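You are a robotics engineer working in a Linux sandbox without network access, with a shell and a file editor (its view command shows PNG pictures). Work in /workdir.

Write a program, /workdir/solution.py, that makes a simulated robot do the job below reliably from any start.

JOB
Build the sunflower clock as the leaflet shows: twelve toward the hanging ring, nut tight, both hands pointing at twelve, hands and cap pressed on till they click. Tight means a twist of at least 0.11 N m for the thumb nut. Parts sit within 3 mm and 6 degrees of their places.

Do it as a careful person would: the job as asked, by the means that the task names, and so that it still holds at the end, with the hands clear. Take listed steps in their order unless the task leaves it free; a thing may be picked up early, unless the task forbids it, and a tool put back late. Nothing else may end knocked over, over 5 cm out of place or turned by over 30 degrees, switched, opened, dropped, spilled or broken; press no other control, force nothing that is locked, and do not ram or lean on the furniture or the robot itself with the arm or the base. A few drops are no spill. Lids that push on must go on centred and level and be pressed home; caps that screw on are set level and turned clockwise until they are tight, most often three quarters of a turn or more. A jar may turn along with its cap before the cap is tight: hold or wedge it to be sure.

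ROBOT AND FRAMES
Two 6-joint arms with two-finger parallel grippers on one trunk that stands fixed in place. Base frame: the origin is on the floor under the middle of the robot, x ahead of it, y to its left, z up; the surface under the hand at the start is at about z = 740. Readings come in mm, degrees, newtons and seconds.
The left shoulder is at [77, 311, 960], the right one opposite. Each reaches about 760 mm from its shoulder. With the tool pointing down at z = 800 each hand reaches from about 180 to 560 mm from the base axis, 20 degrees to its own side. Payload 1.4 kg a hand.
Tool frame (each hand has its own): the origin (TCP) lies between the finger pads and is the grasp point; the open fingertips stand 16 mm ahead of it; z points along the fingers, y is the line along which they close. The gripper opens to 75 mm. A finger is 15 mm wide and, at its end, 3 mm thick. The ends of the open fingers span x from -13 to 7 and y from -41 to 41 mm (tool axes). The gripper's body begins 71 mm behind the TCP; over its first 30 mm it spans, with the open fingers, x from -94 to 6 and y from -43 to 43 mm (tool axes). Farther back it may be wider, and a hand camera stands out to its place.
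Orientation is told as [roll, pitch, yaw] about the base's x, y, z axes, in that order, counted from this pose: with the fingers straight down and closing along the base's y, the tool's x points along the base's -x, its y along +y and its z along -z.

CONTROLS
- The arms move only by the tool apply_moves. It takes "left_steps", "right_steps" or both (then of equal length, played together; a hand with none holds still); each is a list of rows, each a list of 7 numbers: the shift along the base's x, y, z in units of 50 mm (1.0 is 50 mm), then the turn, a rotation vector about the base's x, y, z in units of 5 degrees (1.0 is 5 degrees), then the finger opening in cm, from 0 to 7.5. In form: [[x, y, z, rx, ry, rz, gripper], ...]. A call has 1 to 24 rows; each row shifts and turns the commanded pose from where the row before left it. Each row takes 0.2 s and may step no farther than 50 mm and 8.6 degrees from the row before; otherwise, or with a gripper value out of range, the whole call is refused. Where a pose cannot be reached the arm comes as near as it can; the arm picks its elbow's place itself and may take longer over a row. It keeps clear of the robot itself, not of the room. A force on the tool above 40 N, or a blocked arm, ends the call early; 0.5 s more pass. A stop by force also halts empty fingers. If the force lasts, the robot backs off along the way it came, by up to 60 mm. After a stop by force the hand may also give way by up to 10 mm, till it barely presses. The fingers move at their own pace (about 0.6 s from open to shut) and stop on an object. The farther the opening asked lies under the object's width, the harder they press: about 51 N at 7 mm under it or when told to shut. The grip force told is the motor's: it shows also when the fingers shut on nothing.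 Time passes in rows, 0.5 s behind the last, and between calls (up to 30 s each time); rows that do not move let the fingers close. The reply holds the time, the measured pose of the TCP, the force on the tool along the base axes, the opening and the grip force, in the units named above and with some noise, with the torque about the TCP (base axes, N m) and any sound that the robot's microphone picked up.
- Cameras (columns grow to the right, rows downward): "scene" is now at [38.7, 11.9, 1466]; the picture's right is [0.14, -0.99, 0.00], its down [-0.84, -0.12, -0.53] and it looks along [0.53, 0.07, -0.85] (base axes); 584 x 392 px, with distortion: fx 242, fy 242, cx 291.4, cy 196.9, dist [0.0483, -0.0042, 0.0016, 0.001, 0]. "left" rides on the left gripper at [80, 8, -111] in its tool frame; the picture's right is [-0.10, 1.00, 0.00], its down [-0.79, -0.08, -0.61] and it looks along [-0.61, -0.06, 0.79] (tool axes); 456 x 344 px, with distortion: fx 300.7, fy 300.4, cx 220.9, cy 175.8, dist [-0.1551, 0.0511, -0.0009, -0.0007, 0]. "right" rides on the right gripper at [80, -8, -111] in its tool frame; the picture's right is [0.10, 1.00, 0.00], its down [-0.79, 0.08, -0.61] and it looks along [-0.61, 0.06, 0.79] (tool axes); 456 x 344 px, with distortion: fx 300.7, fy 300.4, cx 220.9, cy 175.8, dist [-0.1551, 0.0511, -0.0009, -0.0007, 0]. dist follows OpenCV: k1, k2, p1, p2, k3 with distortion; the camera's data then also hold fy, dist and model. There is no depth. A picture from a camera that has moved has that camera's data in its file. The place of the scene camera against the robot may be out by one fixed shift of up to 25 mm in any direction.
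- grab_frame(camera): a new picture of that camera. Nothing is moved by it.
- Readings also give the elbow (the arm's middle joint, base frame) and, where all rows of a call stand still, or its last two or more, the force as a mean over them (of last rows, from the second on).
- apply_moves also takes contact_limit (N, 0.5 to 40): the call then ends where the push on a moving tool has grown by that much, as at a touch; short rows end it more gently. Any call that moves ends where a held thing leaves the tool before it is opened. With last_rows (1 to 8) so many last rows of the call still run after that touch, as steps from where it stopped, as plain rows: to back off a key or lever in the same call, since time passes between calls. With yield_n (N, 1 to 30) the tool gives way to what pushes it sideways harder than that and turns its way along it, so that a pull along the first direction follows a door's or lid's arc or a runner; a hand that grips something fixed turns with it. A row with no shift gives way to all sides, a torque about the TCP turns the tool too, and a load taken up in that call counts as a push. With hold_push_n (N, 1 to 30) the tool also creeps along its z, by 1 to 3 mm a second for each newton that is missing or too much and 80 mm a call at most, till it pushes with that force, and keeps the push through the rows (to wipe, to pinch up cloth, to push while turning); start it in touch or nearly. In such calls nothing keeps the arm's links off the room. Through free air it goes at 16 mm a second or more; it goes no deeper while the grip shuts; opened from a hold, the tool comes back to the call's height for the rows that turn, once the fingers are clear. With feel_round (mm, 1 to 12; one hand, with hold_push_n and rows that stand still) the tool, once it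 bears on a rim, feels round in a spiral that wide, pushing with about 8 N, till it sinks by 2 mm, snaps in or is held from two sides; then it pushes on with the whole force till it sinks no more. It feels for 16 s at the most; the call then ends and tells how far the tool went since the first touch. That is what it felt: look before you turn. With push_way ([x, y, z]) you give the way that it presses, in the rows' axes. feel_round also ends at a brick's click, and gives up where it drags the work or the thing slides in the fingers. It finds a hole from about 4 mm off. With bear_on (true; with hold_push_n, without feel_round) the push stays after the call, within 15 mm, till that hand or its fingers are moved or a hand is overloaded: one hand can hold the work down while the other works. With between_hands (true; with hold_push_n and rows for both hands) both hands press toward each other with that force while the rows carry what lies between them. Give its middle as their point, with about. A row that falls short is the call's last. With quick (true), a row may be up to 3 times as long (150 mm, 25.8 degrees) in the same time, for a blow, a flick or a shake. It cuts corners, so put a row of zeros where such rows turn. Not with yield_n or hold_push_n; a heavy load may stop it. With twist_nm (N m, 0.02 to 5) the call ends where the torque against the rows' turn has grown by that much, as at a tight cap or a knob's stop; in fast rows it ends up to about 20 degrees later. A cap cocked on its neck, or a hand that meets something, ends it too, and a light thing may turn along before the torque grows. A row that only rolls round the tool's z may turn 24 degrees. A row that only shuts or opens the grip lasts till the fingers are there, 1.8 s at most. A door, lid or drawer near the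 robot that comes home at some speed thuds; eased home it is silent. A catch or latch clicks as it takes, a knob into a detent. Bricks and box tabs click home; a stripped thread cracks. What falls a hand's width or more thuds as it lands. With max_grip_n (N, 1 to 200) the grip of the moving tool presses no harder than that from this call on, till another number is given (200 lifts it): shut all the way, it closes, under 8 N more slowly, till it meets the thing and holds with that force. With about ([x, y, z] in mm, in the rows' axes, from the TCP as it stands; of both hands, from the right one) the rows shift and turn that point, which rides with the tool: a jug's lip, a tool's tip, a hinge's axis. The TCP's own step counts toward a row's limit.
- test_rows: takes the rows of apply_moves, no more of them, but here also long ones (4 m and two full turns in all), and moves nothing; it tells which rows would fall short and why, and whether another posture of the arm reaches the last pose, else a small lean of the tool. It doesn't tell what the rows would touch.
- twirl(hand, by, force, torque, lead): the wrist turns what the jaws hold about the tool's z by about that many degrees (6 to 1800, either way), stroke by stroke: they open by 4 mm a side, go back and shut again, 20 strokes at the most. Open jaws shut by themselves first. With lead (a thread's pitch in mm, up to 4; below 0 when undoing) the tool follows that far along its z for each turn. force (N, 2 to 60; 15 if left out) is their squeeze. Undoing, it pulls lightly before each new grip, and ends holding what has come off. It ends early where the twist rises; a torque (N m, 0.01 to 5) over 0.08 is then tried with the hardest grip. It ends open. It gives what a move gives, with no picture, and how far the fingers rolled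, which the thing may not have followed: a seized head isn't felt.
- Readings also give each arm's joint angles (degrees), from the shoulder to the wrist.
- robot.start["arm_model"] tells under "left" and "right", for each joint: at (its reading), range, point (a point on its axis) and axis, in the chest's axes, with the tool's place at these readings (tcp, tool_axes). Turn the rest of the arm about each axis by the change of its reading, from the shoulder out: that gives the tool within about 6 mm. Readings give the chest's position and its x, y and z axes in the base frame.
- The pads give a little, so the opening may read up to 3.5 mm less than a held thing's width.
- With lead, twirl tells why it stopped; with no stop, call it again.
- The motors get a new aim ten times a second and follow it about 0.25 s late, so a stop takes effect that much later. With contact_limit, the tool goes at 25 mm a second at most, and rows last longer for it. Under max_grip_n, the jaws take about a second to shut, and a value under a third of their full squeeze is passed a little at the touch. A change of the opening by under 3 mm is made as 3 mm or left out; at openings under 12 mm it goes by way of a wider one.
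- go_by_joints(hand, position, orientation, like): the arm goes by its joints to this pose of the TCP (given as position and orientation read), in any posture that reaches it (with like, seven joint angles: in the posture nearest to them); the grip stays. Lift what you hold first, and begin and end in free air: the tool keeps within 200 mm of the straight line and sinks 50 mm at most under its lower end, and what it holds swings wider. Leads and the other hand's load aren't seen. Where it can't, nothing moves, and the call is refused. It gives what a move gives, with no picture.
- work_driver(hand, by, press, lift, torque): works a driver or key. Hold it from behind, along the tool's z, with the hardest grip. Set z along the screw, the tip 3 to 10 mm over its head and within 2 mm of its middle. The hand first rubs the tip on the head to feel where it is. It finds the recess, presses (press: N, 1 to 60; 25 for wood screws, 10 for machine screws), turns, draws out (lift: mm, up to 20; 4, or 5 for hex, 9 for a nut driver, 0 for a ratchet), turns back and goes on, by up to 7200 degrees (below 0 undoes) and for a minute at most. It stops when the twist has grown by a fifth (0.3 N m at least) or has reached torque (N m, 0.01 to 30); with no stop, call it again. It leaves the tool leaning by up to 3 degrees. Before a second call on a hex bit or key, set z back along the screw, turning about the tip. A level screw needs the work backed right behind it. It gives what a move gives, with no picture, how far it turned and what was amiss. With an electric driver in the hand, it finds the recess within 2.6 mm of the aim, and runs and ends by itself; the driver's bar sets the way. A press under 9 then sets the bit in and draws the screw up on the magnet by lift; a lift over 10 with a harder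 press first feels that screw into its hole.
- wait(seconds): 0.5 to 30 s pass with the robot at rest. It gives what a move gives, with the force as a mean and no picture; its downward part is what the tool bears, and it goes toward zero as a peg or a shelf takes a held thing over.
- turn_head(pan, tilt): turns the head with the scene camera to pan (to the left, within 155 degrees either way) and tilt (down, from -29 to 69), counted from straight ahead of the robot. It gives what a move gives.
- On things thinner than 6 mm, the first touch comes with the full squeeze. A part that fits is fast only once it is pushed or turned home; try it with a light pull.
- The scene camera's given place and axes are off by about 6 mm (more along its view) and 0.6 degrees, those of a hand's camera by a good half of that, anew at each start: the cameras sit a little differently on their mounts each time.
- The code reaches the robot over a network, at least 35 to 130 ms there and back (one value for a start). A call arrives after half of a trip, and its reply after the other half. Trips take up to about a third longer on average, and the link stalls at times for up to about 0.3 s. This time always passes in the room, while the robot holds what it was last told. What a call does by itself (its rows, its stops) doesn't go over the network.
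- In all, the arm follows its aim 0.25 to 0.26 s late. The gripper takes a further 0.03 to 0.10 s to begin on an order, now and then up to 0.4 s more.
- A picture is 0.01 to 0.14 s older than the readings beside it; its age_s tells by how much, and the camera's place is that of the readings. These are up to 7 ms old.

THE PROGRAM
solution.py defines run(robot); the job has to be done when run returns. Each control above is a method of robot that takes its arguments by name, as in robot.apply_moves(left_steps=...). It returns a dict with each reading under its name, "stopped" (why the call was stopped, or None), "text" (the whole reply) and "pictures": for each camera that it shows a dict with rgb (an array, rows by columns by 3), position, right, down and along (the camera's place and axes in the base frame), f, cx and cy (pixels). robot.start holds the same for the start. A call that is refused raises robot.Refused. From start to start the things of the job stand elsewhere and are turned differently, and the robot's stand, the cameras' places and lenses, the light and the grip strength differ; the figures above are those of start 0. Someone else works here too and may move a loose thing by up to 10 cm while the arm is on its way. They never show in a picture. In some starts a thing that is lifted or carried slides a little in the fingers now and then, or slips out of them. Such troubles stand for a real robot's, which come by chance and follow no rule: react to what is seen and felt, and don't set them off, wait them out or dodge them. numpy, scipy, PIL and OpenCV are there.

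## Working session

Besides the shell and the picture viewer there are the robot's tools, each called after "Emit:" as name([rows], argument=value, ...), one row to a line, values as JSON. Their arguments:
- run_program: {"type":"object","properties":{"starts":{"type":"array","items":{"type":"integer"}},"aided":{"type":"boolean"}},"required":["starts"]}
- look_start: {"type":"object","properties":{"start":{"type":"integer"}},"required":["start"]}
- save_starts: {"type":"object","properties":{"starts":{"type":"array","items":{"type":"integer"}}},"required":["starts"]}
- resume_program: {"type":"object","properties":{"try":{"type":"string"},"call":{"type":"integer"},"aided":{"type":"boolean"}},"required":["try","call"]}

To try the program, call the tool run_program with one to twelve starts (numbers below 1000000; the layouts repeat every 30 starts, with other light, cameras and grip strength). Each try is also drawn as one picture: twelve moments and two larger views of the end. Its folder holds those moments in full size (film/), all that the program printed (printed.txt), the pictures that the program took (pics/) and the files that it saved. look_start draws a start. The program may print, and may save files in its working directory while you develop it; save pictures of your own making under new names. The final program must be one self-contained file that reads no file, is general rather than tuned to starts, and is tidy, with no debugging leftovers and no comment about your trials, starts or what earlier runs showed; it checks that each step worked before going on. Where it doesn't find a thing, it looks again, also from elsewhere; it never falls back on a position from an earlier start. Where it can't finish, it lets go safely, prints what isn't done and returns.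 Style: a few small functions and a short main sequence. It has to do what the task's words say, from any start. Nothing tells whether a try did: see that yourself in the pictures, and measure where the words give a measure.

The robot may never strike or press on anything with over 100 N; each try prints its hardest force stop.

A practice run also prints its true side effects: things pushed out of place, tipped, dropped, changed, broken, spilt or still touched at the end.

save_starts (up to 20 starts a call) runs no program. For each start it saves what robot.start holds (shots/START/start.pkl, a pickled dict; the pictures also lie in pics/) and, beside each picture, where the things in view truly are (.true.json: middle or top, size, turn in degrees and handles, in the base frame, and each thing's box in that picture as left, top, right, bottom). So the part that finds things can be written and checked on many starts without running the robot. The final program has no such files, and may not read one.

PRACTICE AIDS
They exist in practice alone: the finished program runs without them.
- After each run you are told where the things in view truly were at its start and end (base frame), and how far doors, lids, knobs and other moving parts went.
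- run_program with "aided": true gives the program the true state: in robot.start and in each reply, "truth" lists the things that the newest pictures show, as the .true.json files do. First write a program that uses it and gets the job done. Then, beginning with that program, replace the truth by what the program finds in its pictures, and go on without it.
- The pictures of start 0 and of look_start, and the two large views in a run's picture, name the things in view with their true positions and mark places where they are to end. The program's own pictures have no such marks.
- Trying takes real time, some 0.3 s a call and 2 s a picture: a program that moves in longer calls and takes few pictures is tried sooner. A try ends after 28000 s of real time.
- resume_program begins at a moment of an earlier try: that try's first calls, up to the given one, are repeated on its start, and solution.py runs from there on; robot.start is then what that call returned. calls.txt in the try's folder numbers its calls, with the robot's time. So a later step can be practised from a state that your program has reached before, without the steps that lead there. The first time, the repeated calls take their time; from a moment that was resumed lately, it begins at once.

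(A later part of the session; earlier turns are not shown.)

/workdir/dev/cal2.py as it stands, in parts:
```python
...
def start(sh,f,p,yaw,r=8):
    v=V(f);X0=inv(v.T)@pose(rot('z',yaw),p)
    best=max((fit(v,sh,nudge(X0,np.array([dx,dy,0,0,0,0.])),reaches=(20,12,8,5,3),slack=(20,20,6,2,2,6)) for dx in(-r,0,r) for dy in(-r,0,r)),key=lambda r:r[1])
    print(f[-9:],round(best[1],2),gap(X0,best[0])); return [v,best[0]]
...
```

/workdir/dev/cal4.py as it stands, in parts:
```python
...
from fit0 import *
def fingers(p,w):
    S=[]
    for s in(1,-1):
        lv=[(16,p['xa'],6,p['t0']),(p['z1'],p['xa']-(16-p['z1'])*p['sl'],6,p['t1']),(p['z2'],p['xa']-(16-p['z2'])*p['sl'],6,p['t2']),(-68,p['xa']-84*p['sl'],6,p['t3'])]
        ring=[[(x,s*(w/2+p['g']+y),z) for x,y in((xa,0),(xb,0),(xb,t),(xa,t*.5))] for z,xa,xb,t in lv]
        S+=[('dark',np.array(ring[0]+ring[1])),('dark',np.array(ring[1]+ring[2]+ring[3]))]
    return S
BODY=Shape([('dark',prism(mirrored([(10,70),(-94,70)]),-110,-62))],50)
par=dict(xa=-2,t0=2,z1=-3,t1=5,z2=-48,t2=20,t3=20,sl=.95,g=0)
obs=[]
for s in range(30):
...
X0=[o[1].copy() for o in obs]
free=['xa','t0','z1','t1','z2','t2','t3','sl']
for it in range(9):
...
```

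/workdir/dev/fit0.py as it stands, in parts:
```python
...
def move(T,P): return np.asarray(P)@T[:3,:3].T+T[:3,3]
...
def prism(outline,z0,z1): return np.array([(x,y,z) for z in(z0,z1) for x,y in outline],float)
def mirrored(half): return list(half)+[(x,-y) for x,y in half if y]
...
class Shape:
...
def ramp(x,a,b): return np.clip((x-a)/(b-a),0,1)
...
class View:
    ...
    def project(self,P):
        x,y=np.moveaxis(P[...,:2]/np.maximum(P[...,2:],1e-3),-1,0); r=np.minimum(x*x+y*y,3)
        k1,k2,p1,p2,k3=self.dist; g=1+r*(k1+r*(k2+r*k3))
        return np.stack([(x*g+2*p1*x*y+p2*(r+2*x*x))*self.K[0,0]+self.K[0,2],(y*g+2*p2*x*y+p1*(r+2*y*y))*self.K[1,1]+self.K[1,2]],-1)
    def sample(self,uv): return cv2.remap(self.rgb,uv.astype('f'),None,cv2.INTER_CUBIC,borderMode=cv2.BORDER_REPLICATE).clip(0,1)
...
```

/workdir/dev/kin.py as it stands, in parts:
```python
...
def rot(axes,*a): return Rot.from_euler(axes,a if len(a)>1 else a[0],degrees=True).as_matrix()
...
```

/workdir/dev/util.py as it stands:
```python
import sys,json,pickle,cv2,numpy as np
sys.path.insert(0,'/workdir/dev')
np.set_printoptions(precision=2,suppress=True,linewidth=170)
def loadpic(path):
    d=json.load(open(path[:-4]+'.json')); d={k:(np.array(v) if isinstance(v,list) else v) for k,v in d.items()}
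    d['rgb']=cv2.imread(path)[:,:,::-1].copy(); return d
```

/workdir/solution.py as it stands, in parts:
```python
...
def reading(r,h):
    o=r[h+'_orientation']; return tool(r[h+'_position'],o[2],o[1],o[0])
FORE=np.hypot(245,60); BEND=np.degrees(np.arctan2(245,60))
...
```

View /tmp/a.png

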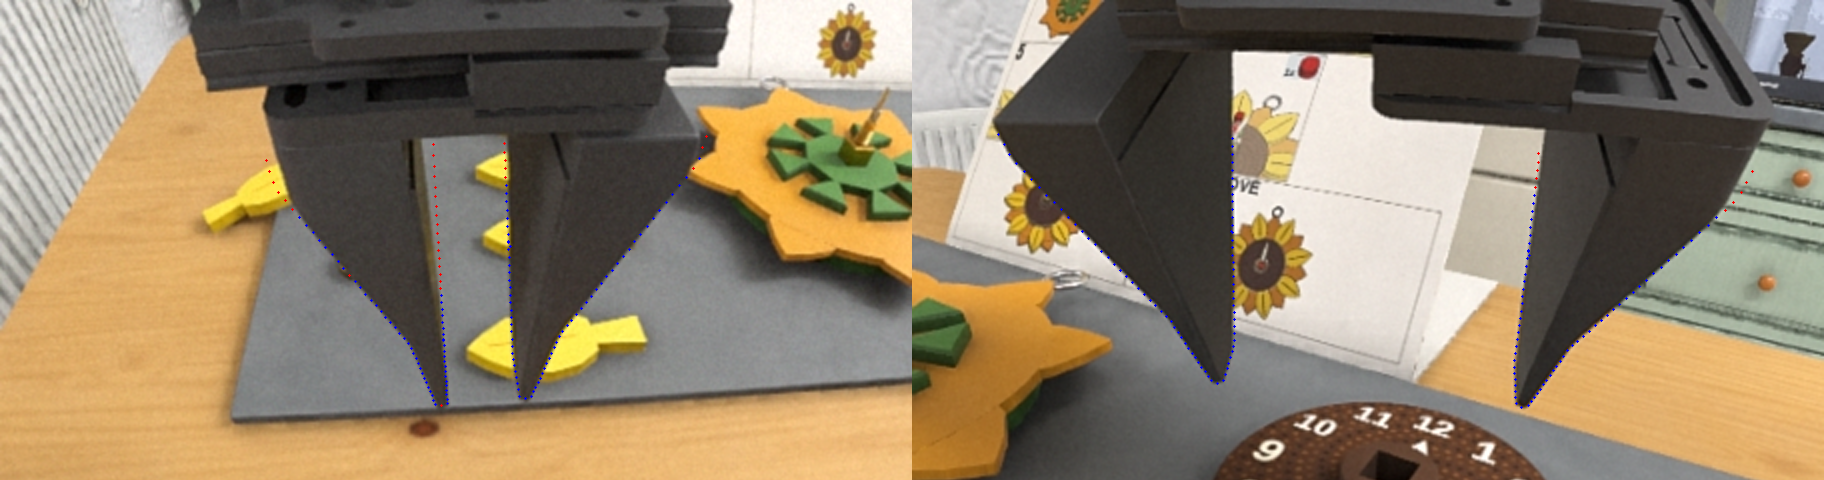

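```bash
cd /workdir; python3 - <<'E'
s=open('dev/cal4.py').read()
a=s.index('def fingers');b=s.index('obs=[]')
s=s[:a]+'''def fingers(p,w):
    S=[]
    for s in(1,-1):
        lv=[(16,-2,6,p['g0'],p['t0']),(p['z1'],-2-(16-p['z1'])*.95,p['x1'],p['g1'],p['t1']),(-55,-2-71*.95,p['x2'],p['g2'],p['t2'])]
        ring=[[(x,s*(w/2+y),z) for x,y in((xa,g),(xb,g),(xb,t),(xa,g+1))] for z,xa,xb,g,t in lv]
        S+=[('dark',np.array(ring[0]+ring[1])),('dark',np.array(ring[1]+ring[2]))]
    return S
BODY=Shape([('dark',prism(mirrored([(10,75),(-94,75)]),-110,-46))],50)
par=dict(g0=0,t0=2.7,z1=-9,t1=7,x1=6,g1=.3,g2=2,t2=25,x2=6)
'''+s[b:]
s=s.replace("free=['xa','t0','z1','t1','z2','t2','t3','sl']","free=list(par)")
open('dev/cal4.py','w').write(s)
E
python3 dev/cal4.py; cat > dev/cal5.py <<'E'
import sys;sys.path.insert(0,'/workdir/dev')
from util import *
from fit0 import *
A='runs/004_start9/pics/';B='runs/005_start9/pics/'
Xs=pickle.load(open('dev/facecal.pkl','rb'))
def rect(v,X,z,half,s,c=(0,0)):
    g=(np.arange(2*half*s+1)/s-half); x,y=np.meshgrid(g+c[0],g+c[1]); return x,y,v.sample(v.project(move(X,np.stack([x,y,x*0+z],-1))))
for f,X in list(zip(('246','250','253'),Xs)):
    v=View(loadpic(B+f+'_right.png')); x,y,im=rect(v,X,5,66,4); w=im.min(2); w=ramp(w,.3,.6)
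    n,lab=cv2.connectedComponents(np.uint8(w>.3)); r=np.hypot(x,y);a=np.degrees(np.arctan2(y,x))
    tri=(r>29)&(r<42.5)&(abs(a)<15); a0=np.degrees(np.arctan2((w*y)[tri].sum(),(w*x)[tri].sum()))
    out=[]
    for k in range(12):
        t=np.radians(a0-30*k); m=(np.hypot(x-51*np.cos(t),y-51*np.sin(t))<12)&(r>42)&(r<63); c=np.array([(w*x)[m].sum(),(w*y)[m].sum()])/w[m].sum()
        out.append([*(rot('z',-a0)[:2,:2]@c),w[m].sum()/16])
    print(f,a0,np.hypot((w*y)[tri].sum(),(w*x)[tri].sum())/w[tri].sum(),w[tri].sum()/16);print(np.array(out).T)
par,Xs=pickle.load(open('dev/clockcal.pkl','rb'))
ims=[]
for f,i in((A+'013',0),(B+'192',9),(A+'023',4)):
    x,y,im=rect(View(loadpic(f+'_left.png')),Xs[i],-3,25,8,(135,0)); im=np.uint8(im[:,:,::-1]*255).copy()
    for k in range(0,401,80):
        for l in range(40,401,80): cv2.circle(im,(k,l),2,(255,0,0),-1)
    ims.append(im)
cv2.imwrite('/tmp/b.png',np.hstack(ims))
E
python3 dev/cal5.py
```

```text
{'g0': -0.12, 't0': 3.14, 'z1': -10.84, 't1': 7.7, 'x1': 6.29, 'g1': 0.43, 'g2': 23.77, 't2': 26.46, 'x2': 6.0}
[0.97 0.97 0.93 0.93 0.93 0.99 0.98 0.87 0.95 0.96 0.96 0.98 0.98 0.99 0.96 0.94 0.95 0.91 0.97 1.   0.95 0.95 0.98 0.96 0.96 0.96 0.98 0.89 0.91 0.96 0.89 0.95 0.96
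 0.94 0.92 0.96 0.92 0.95 0.96 0.95 0.91 0.94 0.98 0.96 0.96 0.98 0.95 0.96 0.95 0.92 0.88 0.93 0.96 0.92 0.98 0.96 0.97 0.96 0.93 0.97 0.98 0.97 0.94 0.95 0.96 0.96
 0.99 0.98]
mean [-0.15 -0.09  0.5  -0.02  0.07  0.01] [-1.08  0.65  0.93  0.08  0.04 -0.05] sd [3.14 2.4  3.41 0.14 0.08 0.08]
[[-4.73 -3.59  5.23 -0.1   0.09  0.06]
 [-7.1   3.69  3.67  0.2  -0.01 -0.1 ]]
[[-4.65 -3.56  4.48 -0.08  0.01 -0.  ]
 [-4.45 -3.52  3.76 -0.05 -0.04 -0.03]
 [-4.82 -3.59  4.8  -0.07  0.07 -0.01]
 [-4.72 -3.58  4.54 -0.07  0.05 -0.01]
 [-7.07  3.66  2.93  0.21 -0.    0.03]
 [-4.75 -3.62  5.16 -0.07  0.08  0.05]
 [-4.68 -3.6   4.92 -0.08  0.04  0.05]
 [-7.1   3.7   3.65  0.17 -0.02 -0.08]]
246 -1.5132807073818828 35.60743387789309 42.427982
[[ 53.01  46.03  27.71   1.9  -24.46 -43.27 -50.92 -42.53 -25.08   1.22  26.92  45.69]
 [  0.39 -25.29 -44.59 -52.21 -45.52 -25.73   0.48  26.52  45.82  52.9   45.45  27.02]
 [142.53  90.76 110.02 104.73 101.2  106.1  103.05  67.36  91.88 105.27 135.61 122.21]]
250 -3.6019214802930373 36.931163111121194 25.534077
[[ 53.2   46.1   27.68   1.95 -25.38 -45.36 -52.65 -42.42 -25.07   1.33  27.34  45.86]
 [  0.42 -25.41 -44.68 -52.26 -45.76 -26.88  -0.18  26.72  46.04  52.99  45.54  27.04]
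 [130.93  83.63  99.57  94.2   97.27 127.83 120.55  65.37  91.78  74.99 109.71 115.03]]
253 -3.2056872301532513 33.366755172909606 84.70181
[[ 53.03  45.18  26.05  -0.1  -26.35 -44.68 -51.44 -42.02 -23.71   2.77    nan  46.48]
 [ -0.56 -25.84 -44.38 -51.   -43.21 -22.86   3.68  29.18  47.65  53.57    nan  26.35]
 [137.12  86.83 103.26  98.99  95.06 103.06  98.77  55.75  88.16 116.83   0.   126.71]]/workdir/dev/cal5.py:14: RuntimeWarning: invalid value encountered in divide
  t=np.radians(a0-30*k); m=(np.hypot(x-51*np.cos(t),y-51*np.sin(t))<12)&(r>42)&(r<63); c=np.array([(w*x)[m].sum(),(w*y)[m].sum()])/w[m].sum()
```

View /tmp/b.png

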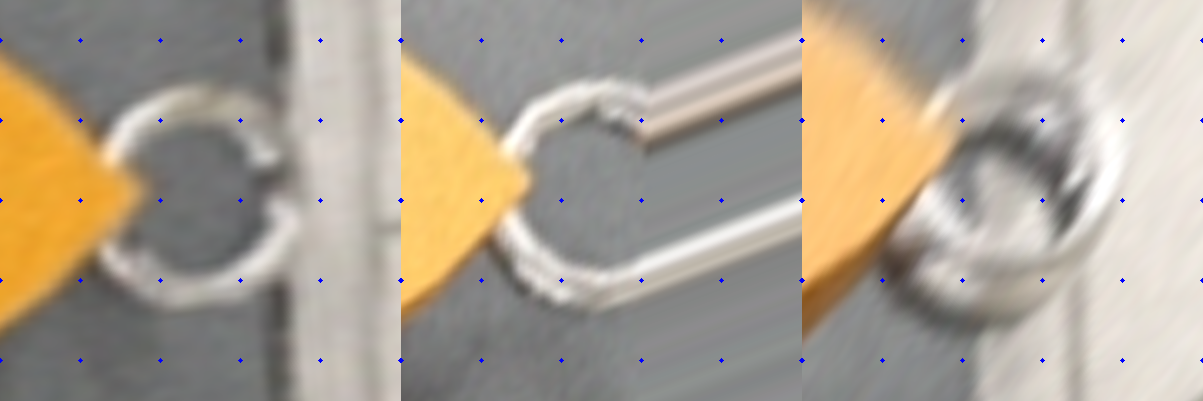

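```bash
cd /workdir
mkdir -p src; cat > src/a_geometry.py <<'E'
"""Builds the sunflower clock: petals, face, thumb nut, hour hand, minute hand, cap.

Lengths are in mm and angles in degrees; a pose is a 4 x 4 matrix in the base frame.
"""
import itertools

import cv2
import numpy as np
from numpy.linalg import inv, norm
from scipy.ndimage import gaussian_filter1d
from scipy.spatial import ConvexHull
from scipy.spatial.transform import Rotation

TABLE, BOARD = 740.0, 749.0
SIDES = {"left": 1, "right": -1}


class Missed(Exception):
    """A step did not work out as it should."""


# ---------------------------------------------------------------- poses and joints

def frame(place=(0, 0, 0), yaw=0.0, pitch=0.0, roll=0.0):
    cy, cp, cr = np.cos(np.radians([yaw, pitch, roll]))
    sy, sp, sr = np.sin(np.radians([yaw, pitch, roll]))
    return np.array([[cy * cp, cy * sp * sr - sy * cr, cy * sp * cr + sy * sr, place[0]],
                     [sy * cp, sy * sp * sr + cy * cr, sy * sp * cr - cy * sr, place[1]],
                     [-sp, cp * sr, cp * cr, place[2]], [0, 0, 0, 1]])


FLIP = frame(pitch=180)
TIP = np.array([2.0, 0, 16])  # middle of the fingertips in the tool frame


def carry(pose, points):
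    return np.asarray(points) @ pose[:3, :3].T + pose[:3, 3]


def raised(pose, height):
    return frame((0, 0, height)) @ pose


def unit(vectors):
    return vectors / norm(vectors, axis=-1, keepdims=True)


def wrap(angle, period=360):
    return (angle + period / 2) % period - period / 2


def bearing(vector):
    return np.degrees(np.arctan2(vector[1], vector[0]))


def heading(pose):
    return bearing(pose[:2, 0])


def tilt(pose):
    return np.degrees(np.arccos(np.clip(pose[2, 2], -1, 1)))


def apart(a, b):
    return norm(a[:2, 3] - b[:2, 3])


def nudge(pose, change):
    """The pose shifted and turned (rotation vector) along its own axes."""
    step = frame(change[:3])
    step[:3, :3] = Rotation.from_rotvec(change[3:], degrees=True).as_matrix()
    return pose @ step


def gap(a, b):
    """The change that nudges pose a into pose b."""
    step = inv(a) @ b
    return np.r_[step[:3, 3], Rotation.from_matrix(step[:3, :3]).as_rotvec(degrees=True)]


def between(a, b, share):
    return nudge(a, share * gap(a, b))


def shoulder(side):
    return np.array([60.0, 300 * SIDES[side], 960])


def tool_pose(side, q):
    """Joints: swing, shoulder, elbow, wrist pitch, wrist roll, spin."""
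    return (frame(shoulder(side), q[0]) @ frame((20, 0, 0), pitch=q[1]) @ frame((0, 0, 264), pitch=q[2] - 90)
            @ frame((245, 0, 60), pitch=q[3] - 90) @ frame((0, 0, -74), roll=q[4]) @ frame(yaw=q[5])
            @ frame((-44, 0, -166.3)) @ FLIP)


def joints_for(side, pose):
    """The joints that give a tool pose; the elbow is straight where it is too far."""
    wrist = carry(pose, (-44, 0, -166.3)) - shoulder(side)
    swing = bearing(wrist)
    turn = frame(yaw=-swing) @ pose @ FLIP
    pitch = np.arctan2(turn[0, 2], turn[2, 2])
    roll, spin = -np.arcsin(turn[1, 2]), np.arctan2(turn[1, 0], turn[1, 1])
    out, up = norm(wrist[:2]) - 20 + 74 * np.sin(pitch), wrist[2] + 74 * np.cos(pitch)
    fore = np.hypot(245, 60)
    bend = np.arccos(np.clip((out ** 2 + up ** 2 - 264 ** 2 - fore ** 2) / (2 * 264 * fore), -1, 1))
    lift = np.arctan2(out, up) - np.arctan2(fore * np.sin(bend), 264 + fore * np.cos(bend))
    elbow = bend + np.arctan2(60, 245)
    return np.r_[swing, np.degrees([lift, elbow, pitch - lift - elbow + np.pi, roll, spin])]


def joint_margin(side, pose):
    """How many degrees the joint nearest to its limit has left."""
    q = joints_for(side, pose)
    return min(q[1] + 20, q[2] - 20, 168 - q[2], 88 - abs(q[3]), 85 - abs(q[4]), 118 - abs(q[5]))

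E
cat > src/b_shapes.py <<'E'

# ---------------------------------------------------------------- shapes of the parts

class Shape:
    """A body made of convex solids, each given as (colour, corner points)."""

    def __init__(self, solids, spacing=2.0):
        self.solids = solids
        self.colours = np.array([colour for colour, _ in solids])
        hulls = [ConvexHull(points) for _, points in solids]
        planes = [np.unique(hull.equations.round(5), axis=0) for hull in hulls]
        self.first = np.cumsum([0] + [len(p) for p in planes[:-1]])
        self.planes = np.vstack(planes).astype(np.float32)
        self.marks = np.array([[*mark, k] for k, hull in enumerate(hulls) for mark in edge_marks(hull, spacing)])

    def cast(self, pose, eye, rays):
        """Distance and colour of the first solid that each ray meets."""
        local, normals = inv(pose), self.planes[:, :3]
        slope = (rays @ local[:3, :3].T).astype(np.float32) @ normals.T
        slope[slope == 0] = 1e-9
        reach = -(normals @ carry(local, eye) + self.planes[:, 3]).astype(np.float32) / slope
        enter = np.maximum.reduceat(np.where(slope < 0, reach, 0), self.first, axis=1)
        leave = np.minimum.reduceat(np.where(slope > 0, reach, np.inf), self.first, axis=1)
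        enter[enter >= leave] = np.inf
        return enter.min(1), self.colours[enter.argmin(1)]


def edge_marks(hull, spacing):
    """Points along a solid's edges, each with the edge's direction and its two faces' normals."""
    for i, neighbours in enumerate(hull.neighbors):
        for j in neighbours[neighbours > i]:
            one, other = hull.equations[[i, j], :3]
            if one @ other < 0.9999:
                a, b = hull.points[np.intersect1d(hull.simplices[i], hull.simplices[j])]
                count = max(1, round(norm(b - a) / spacing))
                for share in (np.arange(count) + 0.5) / count:
                    yield [*(a + share * (b - a)), *unit(b - a), *one, *other]


def slab(half_outline, low, high, yaw=0.0):
    """A prism whose outline is mirrored in its x axis."""
    corners = [(x, y * s, z) for x, y in half_outline for s in (1, -1) for z in (low, high)]
    return carry(frame(yaw=yaw), np.unique(corners, axis=0))


def lathe(*profile, sides=24):
    angles = np.arange(sides) * 2 * np.pi / sides
    return np.array([(r * np.cos(a), r * np.sin(a), z) for r, z in profile for a in angles])


def clock_hand(colour, blade, bore):
    return Shape([(colour, lathe((9, 0), (9, 8.5), (8.5, 9))), (colour, slab(blade, 0, 3)),
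                  ("hole", lathe((bore, 8.9), (bore, 9.05), sides=12))], 1.5)


def gripper(opening):
    levels = [(16, -2, 0, 3.0), (-10.5, -27, 0.4, 7.5), (-55, -69, 22, 26)]
    solids = []
    for s in (1, -1):
        rings = [[(x, s * (opening / 2 + y), z) for x, y in ((far, inner), (6, inner), (6, outer), (far, inner + 1))]
                 for z, far, inner, outer in levels]
        solids += [("dark", np.array(rings[0] + rings[1])), ("dark", np.array(rings[1] + rings[2]))]
    return Shape(solids)


GRIPPER_BODY = Shape([("body", slab([(10, opening), (-94, opening)], -110, low))
                      for opening, low in ((70, -46),)], 50)

# The clock's origin is the middle of the star's top, with x toward the hanging ring.
STAR = BOARD + 24
CLOCK = Shape(
    [("foot", lathe((87, -24), (87, -5.5), sides=32)), ("orange", lathe((98.1, -5.5), (98.1, 0), sides=48)),
     ("green", np.vstack([slab([(33.15, 11.15)], 0, 7.35, 22.5 + 45 * k) for k in range(8)])),
     ("boss", slab([(7.8, 7.8), (-7.8, 7.8)], 7.35, 23)), ("metal", lathe((4.3, 23), (4.3, 38.7), sides=12)),
     ("metal", lathe((3, 38.7), (3, 50), sides=12)), ("metal", lathe((2, 50), (2, 66), sides=12))]
    + [("orange", slab([(125, 0), (113, 12.4), (102, 20.2), (90, 26.5)], -5.5, 0, 45 * k)) for k in range(8)]
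    + [("green", slab([(34.9, 2.4), (59.15, 16.07)], 0, 7.35, 45 * k)) for k in range(8)], 2.5)
PETAL = Shape([("yellow", slab([(-50, 9.85), (-21.6, 6.7)], 0, 10)),
               ("yellow", slab([(-21.6, 11.4), (-8.9, 19.5), (7.9, 22.4), (25.7, 18.4), (40.1, 9), (50, 0)], 0, 10))])
FACE = Shape([("brown", lathe((66, 0), (66, 5), sides=64)), ("brown", lathe((18, 5), (18, 18))),
              ("hole", slab([(8.4, 8.4), (-8.4, 8.4)], 17.9, 18.05))])
NUT = Shape([("brass", lathe((13.3, 0), (14, 0.7), (14, 8.3), (13.3, 9), sides=32)),
             ("hole", lathe((5, 8.9), (5, 9.05), sides=16))])
HOUR = clock_hand("green", [(6, 2.9), (24.3, 6), (40, 0)], 3.2)
MINUTE = clock_hand("white", [(6, 3), (38, 4), (60, 0)], 2.2)
CAP = Shape([("red", lathe((7.3, 0), (7.5, 7), (7.5, 9.2), (4, 12)))], 1.5)

E
cat > src/c_vision.py <<'E'

# ---------------------------------------------------------------- seeing

def ramp(value, zero, one):
    return np.clip((value - zero) / (one - zero), 0, 1)


TINTS = {  # how much a hue, saturation and brightness look like each colour, from 0 to 1
    "yellow": lambda h, s, v: ramp(h, 36, 56) * ramp(h, 88, 70) * ramp(s, 0.15, 0.55),
    "green": lambda h, s, v: ramp(h, 50, 90) * ramp(h, 180, 150) * ramp(s, 0.1, 0.28),
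    "orange": lambda h, s, v: ramp(h, 70, 48) * ramp(h, 10, 22) * ramp(s, 0.15, 0.85),
    "brass": lambda h, s, v: ramp(h, 70, 52) * ramp(h, 22, 40) * ramp(s, 0.25, 0.8),
    "brown": lambda h, s, v: ramp(h, 44, 28) * ramp(h, -25, -5) * ramp(s, 0.08, 0.3) * ramp(v, 0.8, 0.45),
    "red": lambda h, s, v: ramp(abs(h), 22, 8) * ramp(s, 0.25, 0.6),
    "white": lambda h, s, v: ramp(v, 0.3, 1.0) * ramp(s, 0.45, 0.2),
    "grey": lambda h, s, v: ramp(s, 0.32, 0.2) * ramp(v, 0.15, 0.22) * ramp(v, 0.8, 0.68),
    "dark": lambda h, s, v: ramp(v, 0.6, 0.15) * ramp(s, 0.8, 0.3),
    "hole": lambda h, s, v: 1 - v ** 0.4,
}


def tint(rgb, colour):
    h, s, v = np.moveaxis(cv2.cvtColor(np.float32(rgb), cv2.COLOR_RGB2HSV), -1, 0)
    return TINTS[colour](wrap(h - 90) + 90, s, v)


def white_balance(picture):
    rgb = picture["rgb"] / 255
    grey = rgb[(tint(rgb, "grey") > 0.5) & (rgb.max(2) > 0.3)]
    return np.median(grey[:, 1:2] / grey, axis=0) if len(grey) > 500 else np.ones(3)


def camera_pose(picture):
    pose = frame(picture["position"])
    pose[:3, :3] = Rotation.from_matrix(np.c_[picture["right"], picture["down"], picture["along"]]).as_matrix()
    return pose


class View:
    """A picture, the pose it was taken from, and the (shape, pose) pairs known to stand in it."""

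    def __init__(self, picture, gains, pose, things=()):
        rgb = np.float32(picture["rgb"]) / 255
        self.rgb = np.float32(np.clip(rgb * (gains + (1 - gains) * ramp(rgb, 0.9, 1)), 0, 1))
        self.focal = np.array([picture["f"], picture.get("fy", picture["f"])])
        self.centre = np.array([picture["cx"], picture["cy"]])
        self.distortion = picture.get("dist", np.zeros(5))
        self.pose, self.things = pose, list(things)

    @property
    def eye(self):
        return self.pose[:3, 3]

    def project(self, points):
        local = carry(inv(self.pose), points)
        x, y = np.moveaxis(np.clip(local[..., :2] / np.maximum(local[..., 2:], 1e-3), -3, 3), -1, 0)
        k1, k2, p1, p2, k3 = self.distortion
        rr = np.minimum(x * x + y * y, 3)
        scale = 1 + rr * (k1 + rr * (k2 + rr * k3))
        return np.stack([x * scale + 2 * p1 * x * y + p2 * (rr + 2 * x * x),
                         y * scale + 2 * p2 * x * y + p1 * (rr + 2 * y * y)], -1) * self.focal + self.centre

    def sample(self, pixels):
        return cv2.remap(self.rgb, np.float32(pixels), None, cv2.INTER_CUBIC,
                         borderMode=cv2.BORDER_REPLICATE).clip(0, 1)

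    def covers(self, pixels):
        return np.all((pixels > 4) & (pixels < np.array(self.rgb.shape[1::-1]) - 5), axis=-1)

    def cast(self, points, extra=()):
        """Along the rays through the points: how far behind each the first thing lies, and its colour."""
        rays = points - self.eye
        depth, colour = np.full(len(rays), np.inf), np.full(len(rays), "", "U8")
        for shape, pose in [*self.things, *extra]:
            distance, hit = shape.cast(pose, self.eye, unit(rays))
            colour, depth = np.where(distance < depth, hit, colour), np.minimum(distance, depth)
        return depth - norm(rays, axis=1), colour

    def look_up(self, points, extra=()):
        """The colours at a 2-D array of points, and which of them can be seen."""
        pixels = self.project(points)
        free = self.cast(points.reshape(-1, 3), extra)[0].reshape(points.shape[:2]) > -8
        return self.sample(pixels), self.covers(pixels) & free


def outline(view, shape, pose):
    """The marks on a shape's visible outline, with their colours and outward normals in the picture."""
    points = carry(pose, shape.marks[:, :3])
    way, one, other = (shape.marks[:, i:i + 3] @ pose[:3, :3].T for i in (3, 6, 9))
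    rays = points - view.eye
    index = np.flatnonzero(((one * rays).sum(1) * (other * rays).sum(1) < 0) & view.covers(view.project(points)))
    points, rays, way = points[index], rays[index], way[index]
    out = unit(np.cross(rays, way))
    out *= (np.sign((out * (one + other)[index]).sum(1)) * (rays @ view.pose[:3, 2]) / view.focal[0])[:, None]
    colours = shape.colours[shape.marks[index, 12].astype(int)]
    keep = np.isin(colours, [*TINTS, "metal"])
    for offset, allowance in ((-2.5, 12), (-1, 5), (1, 12), (3, 12)):
        behind, seen = view.cast(points + offset * out, [(shape, pose)])
        keep &= ((seen == colours) == (offset < 0)) & (behind > -allowance)
    pixels = view.project(points)
    normals = unit(view.project(points + 0.1 * way) - pixels)[:, ::-1] * [1, -1]
    normals *= np.sign((normals * (view.project(points + out) - pixels)).sum(1))[:, None]
    return shape.marks[index[keep], :3], colours[keep], pixels[keep], normals[keep]


def find_edges(view, colours, pixels, normals, reach):
    """Along each normal: the offset in pixels at which the colour ends, and how sure that is."""
    steps = np.arange(-reach - 3, reach + 3.01, 0.5)
    lines = pixels[:, None] + steps[:, None] * normals[:, None]
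    strips = sum(view.sample(lines + k * normals[:, None, ::-1] * [1, -1]) for k in (-1, 0, 1)) / 3
    drop = np.full(strips.shape[:2], 0.12)
    for colour in set(colours) - {"metal"}:
        own = tint(strips[colours == colour], colour)
        drop[colours == colour] = -6.3 * gaussian_filter1d(own, 2.5, axis=1, order=1)
    slope = norm(gaussian_filter1d(strips, 1.2, axis=1, order=1), axis=2)
    peak = (slope >= np.roll(slope, 1, 1)) & (slope > np.roll(slope, -1, 1)) & (abs(steps) <= reach)
    best = (peak * drop * np.sqrt(slope) * np.exp(-0.5 * (steps / reach) ** 2)).argmax(1).clip(1, len(steps) - 2)
    row = np.arange(len(best))
    before, at, after = (slope[row, best + k] for k in (-1, 0, 1))
    fine = np.clip((before - after) / np.minimum(before - 2 * at + after, -1e-9), -1, 1) / 4
    return steps[best] + fine, ramp(drop[row, best], 0.02, 0.16) * ramp(at, 0.003, 0.012) * peak[row, best]


def edge_terms(view, shape, pose, reach):
    """Per outline mark: how it moves with the pose, how far off it is, and its weight."""
    marks, colours, pixels, normals = outline(view, shape, pose)
    if len(marks) == 0:
        return np.zeros((0, 8))
    rates = [((view.project(carry(nudge(pose, e * 0.01), marks)) - pixels) * normals).sum(1) * 100 for e in np.eye(6)]
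    return np.column_stack([*rates, *find_edges(view, colours, pixels, normals, reach)])


def fit(views, shape, guess, slack, reaches=(12, 8, 5, 3, 2, 2), start=None):
    """The pose near a guess that lays the shape's outline on the pictures' edges, and the share that agrees."""
    pose, pull = guess if start is None else start, np.diag(1 / np.square(slack))
    for reach in reaches:
        terms = np.vstack([edge_terms(view, shape, pose, reach) for view in views])
        if len(terms) < 12:
            return pose, 0.0
        rates, offsets, sure = terms[:, :6], terms[:, 6], terms[:, 7]
        change, back = np.zeros(6), gap(pose, guess)
        for scale in np.geomspace(reach, reach / 5, 6):
            weights = sure / (1 + ((offsets - rates @ change) / scale) ** 2) ** 2
            change = np.linalg.solve(rates.T @ (rates * weights[:, None]) + pull,
                                     rates.T @ (weights * offsets) + pull @ back)
        pose = nudge(pose, change)
    return pose, float(np.mean((sure > 0.2) & (abs(offsets - rates @ change) < 1)))


def plan_view(view, low, high, height, step):
    """The picture laid flat at a height: the points, their colours, and which of them are seen."""
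    x, y = np.meshgrid(np.arange(low[0], high[0], step), np.arange(low[1], high[1], step))
    points = np.stack([x, y, np.full(x.shape, height)], -1)
    return (points, *view.look_up(points))


def stencil(shape, colour, yaw, slant, step):
    """What a shape covers of a plan view, seen at a slant, and a band round that."""
    solids = [carry(frame(yaw=yaw), points) for own, points in shape.solids if own == colour]
    flat = [(points[:, :2] + points[:, 2:] * slant) / step for points in solids]
    band = max(2, round(6 / step))
    half = int(max(abs(points).max() for points in flat)) + band + 2
    inner = np.zeros((2 * half + 1, 2 * half + 1), np.uint8)
    for points in flat:
        cv2.fillConvexPoly(inner, cv2.convexHull(np.int32((points + half) * 16)), 1, shift=4)
    grown = cv2.dilate(inner, cv2.getStructuringElement(cv2.MORPH_ELLIPSE, (2 * band + 1, 2 * band + 1)))
    return np.float32(inner), np.float32(grown - inner)


def search(view, shape, colour, low, high, height, yaws, step, count):
    """The best places and turns, as (score, pose), at which a patch of the colour has the shape."""
    points, rgb, seen = plan_view(view, low, high, height, step)
    seen = np.float32(seen)
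    own = np.float32(tint(rgb, colour)) * seen
    ray = points.mean((0, 1)) - view.eye
    scores = []
    for yaw in yaws:
        means = []
        for mask in stencil(shape, colour, yaw, ray[:2] / max(-ray[2], 20), step):
            total, area = (cv2.filter2D(image, -1, mask, borderType=cv2.BORDER_CONSTANT) for image in (own, seen))
            means.append((total / np.maximum(area, 0.5), area / mask.sum()))
        scores.append((means[0][0] - means[1][0]) * ramp(means[0][1], 0.2, 0.8) * ramp(means[1][1], 0.1, 0.5))
    best, turn = np.max(scores, 0), np.argmax(scores, 0)
    found = []
    for _ in range(count):
        at = np.unravel_index(best.argmax(), best.shape)
        found.append((float(best[at]), frame(points[at], yaws[turn[at]])))
        best[norm(points - points[at], axis=2) < 40] = -1
    return found

E
cat > dev/build.py <<'E'
import sys,glob
mode=sys.argv[1]
src=''.join(open(f).read() for f in sorted(glob.glob('/workdir/src/*.py')))
if mode=='lib': open('/workdir/dev/lib.py','w').write(src); sys.exit()
open('/workdir/dev/lib.py','w').write(src)
if mode!='final':
    src+='\n'+open('/workdir/dev/shim.py').read()
    if mode!='dev': src+='\n'+open(f'/workdir/dev/{mode}.py').read()
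open('/workdir/solution.py','w').write(src)
E
python3 dev/build.py lib; cat > dev/ts.py <<'E'
import sys;sys.path.insert(0,'/workdir/dev')
from util import *
from lib import *
import time
def truth(s):
    th={}
    for c in ['scene','left','right']:
        for t in json.load(open(f'/workdir/shots/{s}/pics/000_{c}.true.json'))['things']: th[(t['name'],tuple(t['centre']))]=t
    return list(th.values())
if __name__=='__main__':
  for s in range(30):
    t0=time.time();d=pickle.load(open(f'shots/{s}/start.pkl','rb'));p=d['pictures']['scene'];v=View(p,white_balance(p),camera_pose(p));T=truth(s);o=[]
    lo,hi=(170,-480),(790,680)
    for name,sh,col,yaws,n,z in(('clock back',CLOCK,'orange',range(0,45,5),2,STAR),('wooden petal',PETAL,'yellow',range(0,360,10),10,BOARD),('seed face',FACE,'brown',[0],2,BOARD),('thumb nut',NUT,'brass',[0],3,BOARD),('end cap',CAP,'red',[0],3,BOARD),('hour hand',HOUR,'green',range(0,360,15),2,BOARD),('minute hand',MINUTE,'white',range(0,360,15),2,BOARD)):
        if name=='wooden petal': v.things=[(CLOCK,C)]
        f=search(v,sh,col,lo,hi,z,list(yaws),2.5,n)
        if name=='clock back': C=f[0][1]
        tt=[t for t in T if t['name']==name]; txt=''
        for sc,W in f:
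            m=[t for t in tt if norm(W[:2,3]-t['centre'][:2])<45]
            txt+=f" {sc*100:.0f}"+('' if m else '!')+('R' if m and name=='wooden petal' and abs(wrap(heading(W)-m[0]['yaw']))>25 else '')
        o.append(name.split()[-1 if 'hand' not in name else 0][:4]+txt)
    print(s,' |'.join(o),round(time.time()-t0,1))
E
python3 dev/ts.py
```

```text
0 back 28 24! |peta 49 34 33 33 32 31 30! 29R 28R 27! |face 60 33 |nut 47! 45! 44 |cap 63 14! 7! |hour 73 22 |minu 40! 28! 3.6
1 back 29 20! |peta 43 40 36 35 32 32 31 28R 27! 25! |face 74 27! |nut 46! 46! 45! |cap 67 35! 12! |hour 71 20 |minu 38 37! 3.4
2 back 28 26! |peta 62 48 37 35 35 33! 32R 31 30! 29R |face 46 30! |nut 44! 43! 42! |cap 59 12! 12! |hour 23 8! |minu 48! 29! 3.4
3 back 29! 24! |peta 48 44 39 33 33 33 32 31! 30! 30! |face 60 30! |nut 46! 45! 45! |cap 51 21! 9! |hour 73 46! |minu 47! 30! 3.6
4 back 34 26! |peta 41 33 33 33 32 30 29 28 26! 26! |face 18 18! |nut 43! 43! 42! |cap 52 7! 4! |hour 0! 0! |minu 47! 28! 3.5
5 back 25! 23! |peta 52 51 38 37 36 35 34 32 31! 30R |face 35 28! |nut 46! 44! 43 |cap 62 15! 7! |hour 72 47! |minu 48! 31! 3.5
6 back 36 27! |peta 55 52 49 44 41 39 37 33 26R 23! |face 73 35! |nut 46! 46! 43! |cap 54 19! 16! |hour 73 24 |minu 56! 40! 3.5
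7 back 56 26! |peta 46 44 44 39 36 35 33 31R 27R 26R |face 73 30 |nut 48! 47! 47! |cap 47 44! 14! |hour 75 22 |minu 37! 27! 3.5
8 back 35! 28! |peta 45 45 36 34 34! 32R 31! 31R 30! 29! |face 25 21! |nut 48 46! 46! |cap 45 7! 7! |hour 63 47! |minu 42! 26! 3.2
9 back 28 22! |peta 65 62 53 50 47 45 37 37 28R 28R |face 65 26 |nut 42 38! 37! |cap 53 19! 15! |hour 71 21 |minu 50! 37 3.4
10 back 34 23! |peta 42 40 36 34 33 33 31 29R 29R 29R |face 69 27 |nut 50! 48! 46! |cap 65 34! 17! |hour 71 20 |minu 41! 26! 3.5
11 back 28 26! |peta 45 44 40 36 33 32 32 32 25R 25R |face 61 29 |nut 52! 51! 49! |cap 73 49! 16! |hour 74 24 |minu 39 32! 3.5
12 back 30 26! |peta 58 48 37 36 34 33R 33R 32 30! 28! |face 14 13 |nut 44! 42 40! |cap 46 14! 6! |hour 9 3! |minu 42! 36! 3.5
13 back 29 27! |peta 38 35 34 32 31 31 28 27 24! 21! |face 77 26 |nut 50! 47! 46! |cap 62 22! 10! |hour 75 20 |minu 40! 39 3.4
14 back 37 31! |peta 52 45 44 41 36 34 33R 31 29R 27R |face 75 36! |nut 40! 40! 38! |cap 62 38! 11! |hour 71 19 |minu 46! 46! 3.4
15 back 29 25! |peta 35 33 32 32 31 30 29 29R 26R 25R |face 70 32! |nut 47! 46 45! |cap 48 12! 11! |hour 66 16 |minu 39! 22! 3.5
16 back 29 27! |peta 43 35 35 32 31 30 29 26! 26! 25! |face 64 34! |nut 48! 47! 46! |cap 56 18! 12! |hour 65 20 |minu 44! 29! 3.6
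17 back 33 27! |peta 39 36 34 32 30 29 29 28 27! 25! |face 37 26! |nut 43! 43! 42! |cap 49 13! 8! |hour 73 21 |minu 38! 27! 3.4
18 back 31 26! |peta 40 38 33 32 31 30 30 29 28R 27R |face 63 35 |nut 48! 45 45! |cap 64 33! 14! |hour 72 23 |minu 45! 31! 3.4
19 back 32 25! |peta 40 39 32 31 31 31 31 28R 28R 27R |face 31 22! |nut 44! 44! 43! |cap 60 13! 11! |hour 64 16 |minu 45! 31! 3.3
20 back 28! 23! |peta 50 46 34 34 33 31 30! 30! 29! 28! |face 59 34 |nut 46! 45! 45! |cap 67 50! 13! |hour 73 47! |minu 46! 31! 3.4
21 back 32 21! |peta 41 39 34 34 32 31 31 31R 29R 28R |face 77 26! |nut 48! 48 46! |cap 57 36! 12! |hour 73 22 |minu 46! 29! 3.6
22 back 34 28! |peta 47 39 38 37 36 34 33 33R 31 29R |face 46 34 |nut 47! 45! 41! |cap 67 10! 9! |hour 73 23 |minu 38! 24! 3.5
23 back 38 26! |peta 44 43 40 35 35 33 33 30 27R 26R |face 78 29 |nut 46! 45! 45! |cap 67 38! 17! |hour 77 22 |minu 45! 27! 3.6
24 back 35! 26! |peta 43 37 35 34 33 32 29! 28R 28! 27! |face 23 19! |nut 48! 47! 47! |cap 69 12! 5! |hour 69 49! |minu 51! 30! 3.5
25 back 29 25! |peta 53 45 40 40 35 35 33 33! 31 29! |face 54 36 |nut 43 42! 38! |cap 66 11! 6! |hour 73 20! |minu 58! 38! 3.5
26 back 30! 27! |peta 45 40 37R 33 32R 32R 30! 29! 28! 28 |face 20! 18 |nut 48! 48! 46 |cap 68 14! 6! |hour 51 51! |minu 48! 29! 3.3
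27 back 31 27! |peta 58 44 43 38 37 37 30 30! 30! 28! |face 56 32! |nut 49! 48 48! |cap 59 16! 10! |hour 76 20 |minu 47! 30! 3.6
28 back 27 25! |peta 67 58 51 46 44 43 41 34 29R 27R |face 66 27 |nut 42 41! 40! |cap 65 17! 15! |hour 74 22 |minu 50! 41 3.5
29 back 35 24! |peta 69 43 43 41 38 35 33 32 31R 27! |face 67 29 |nut 50! 46! 46 |cap 65 17! 14! |hour 74 25 |minu 54! 35! 3.5
```

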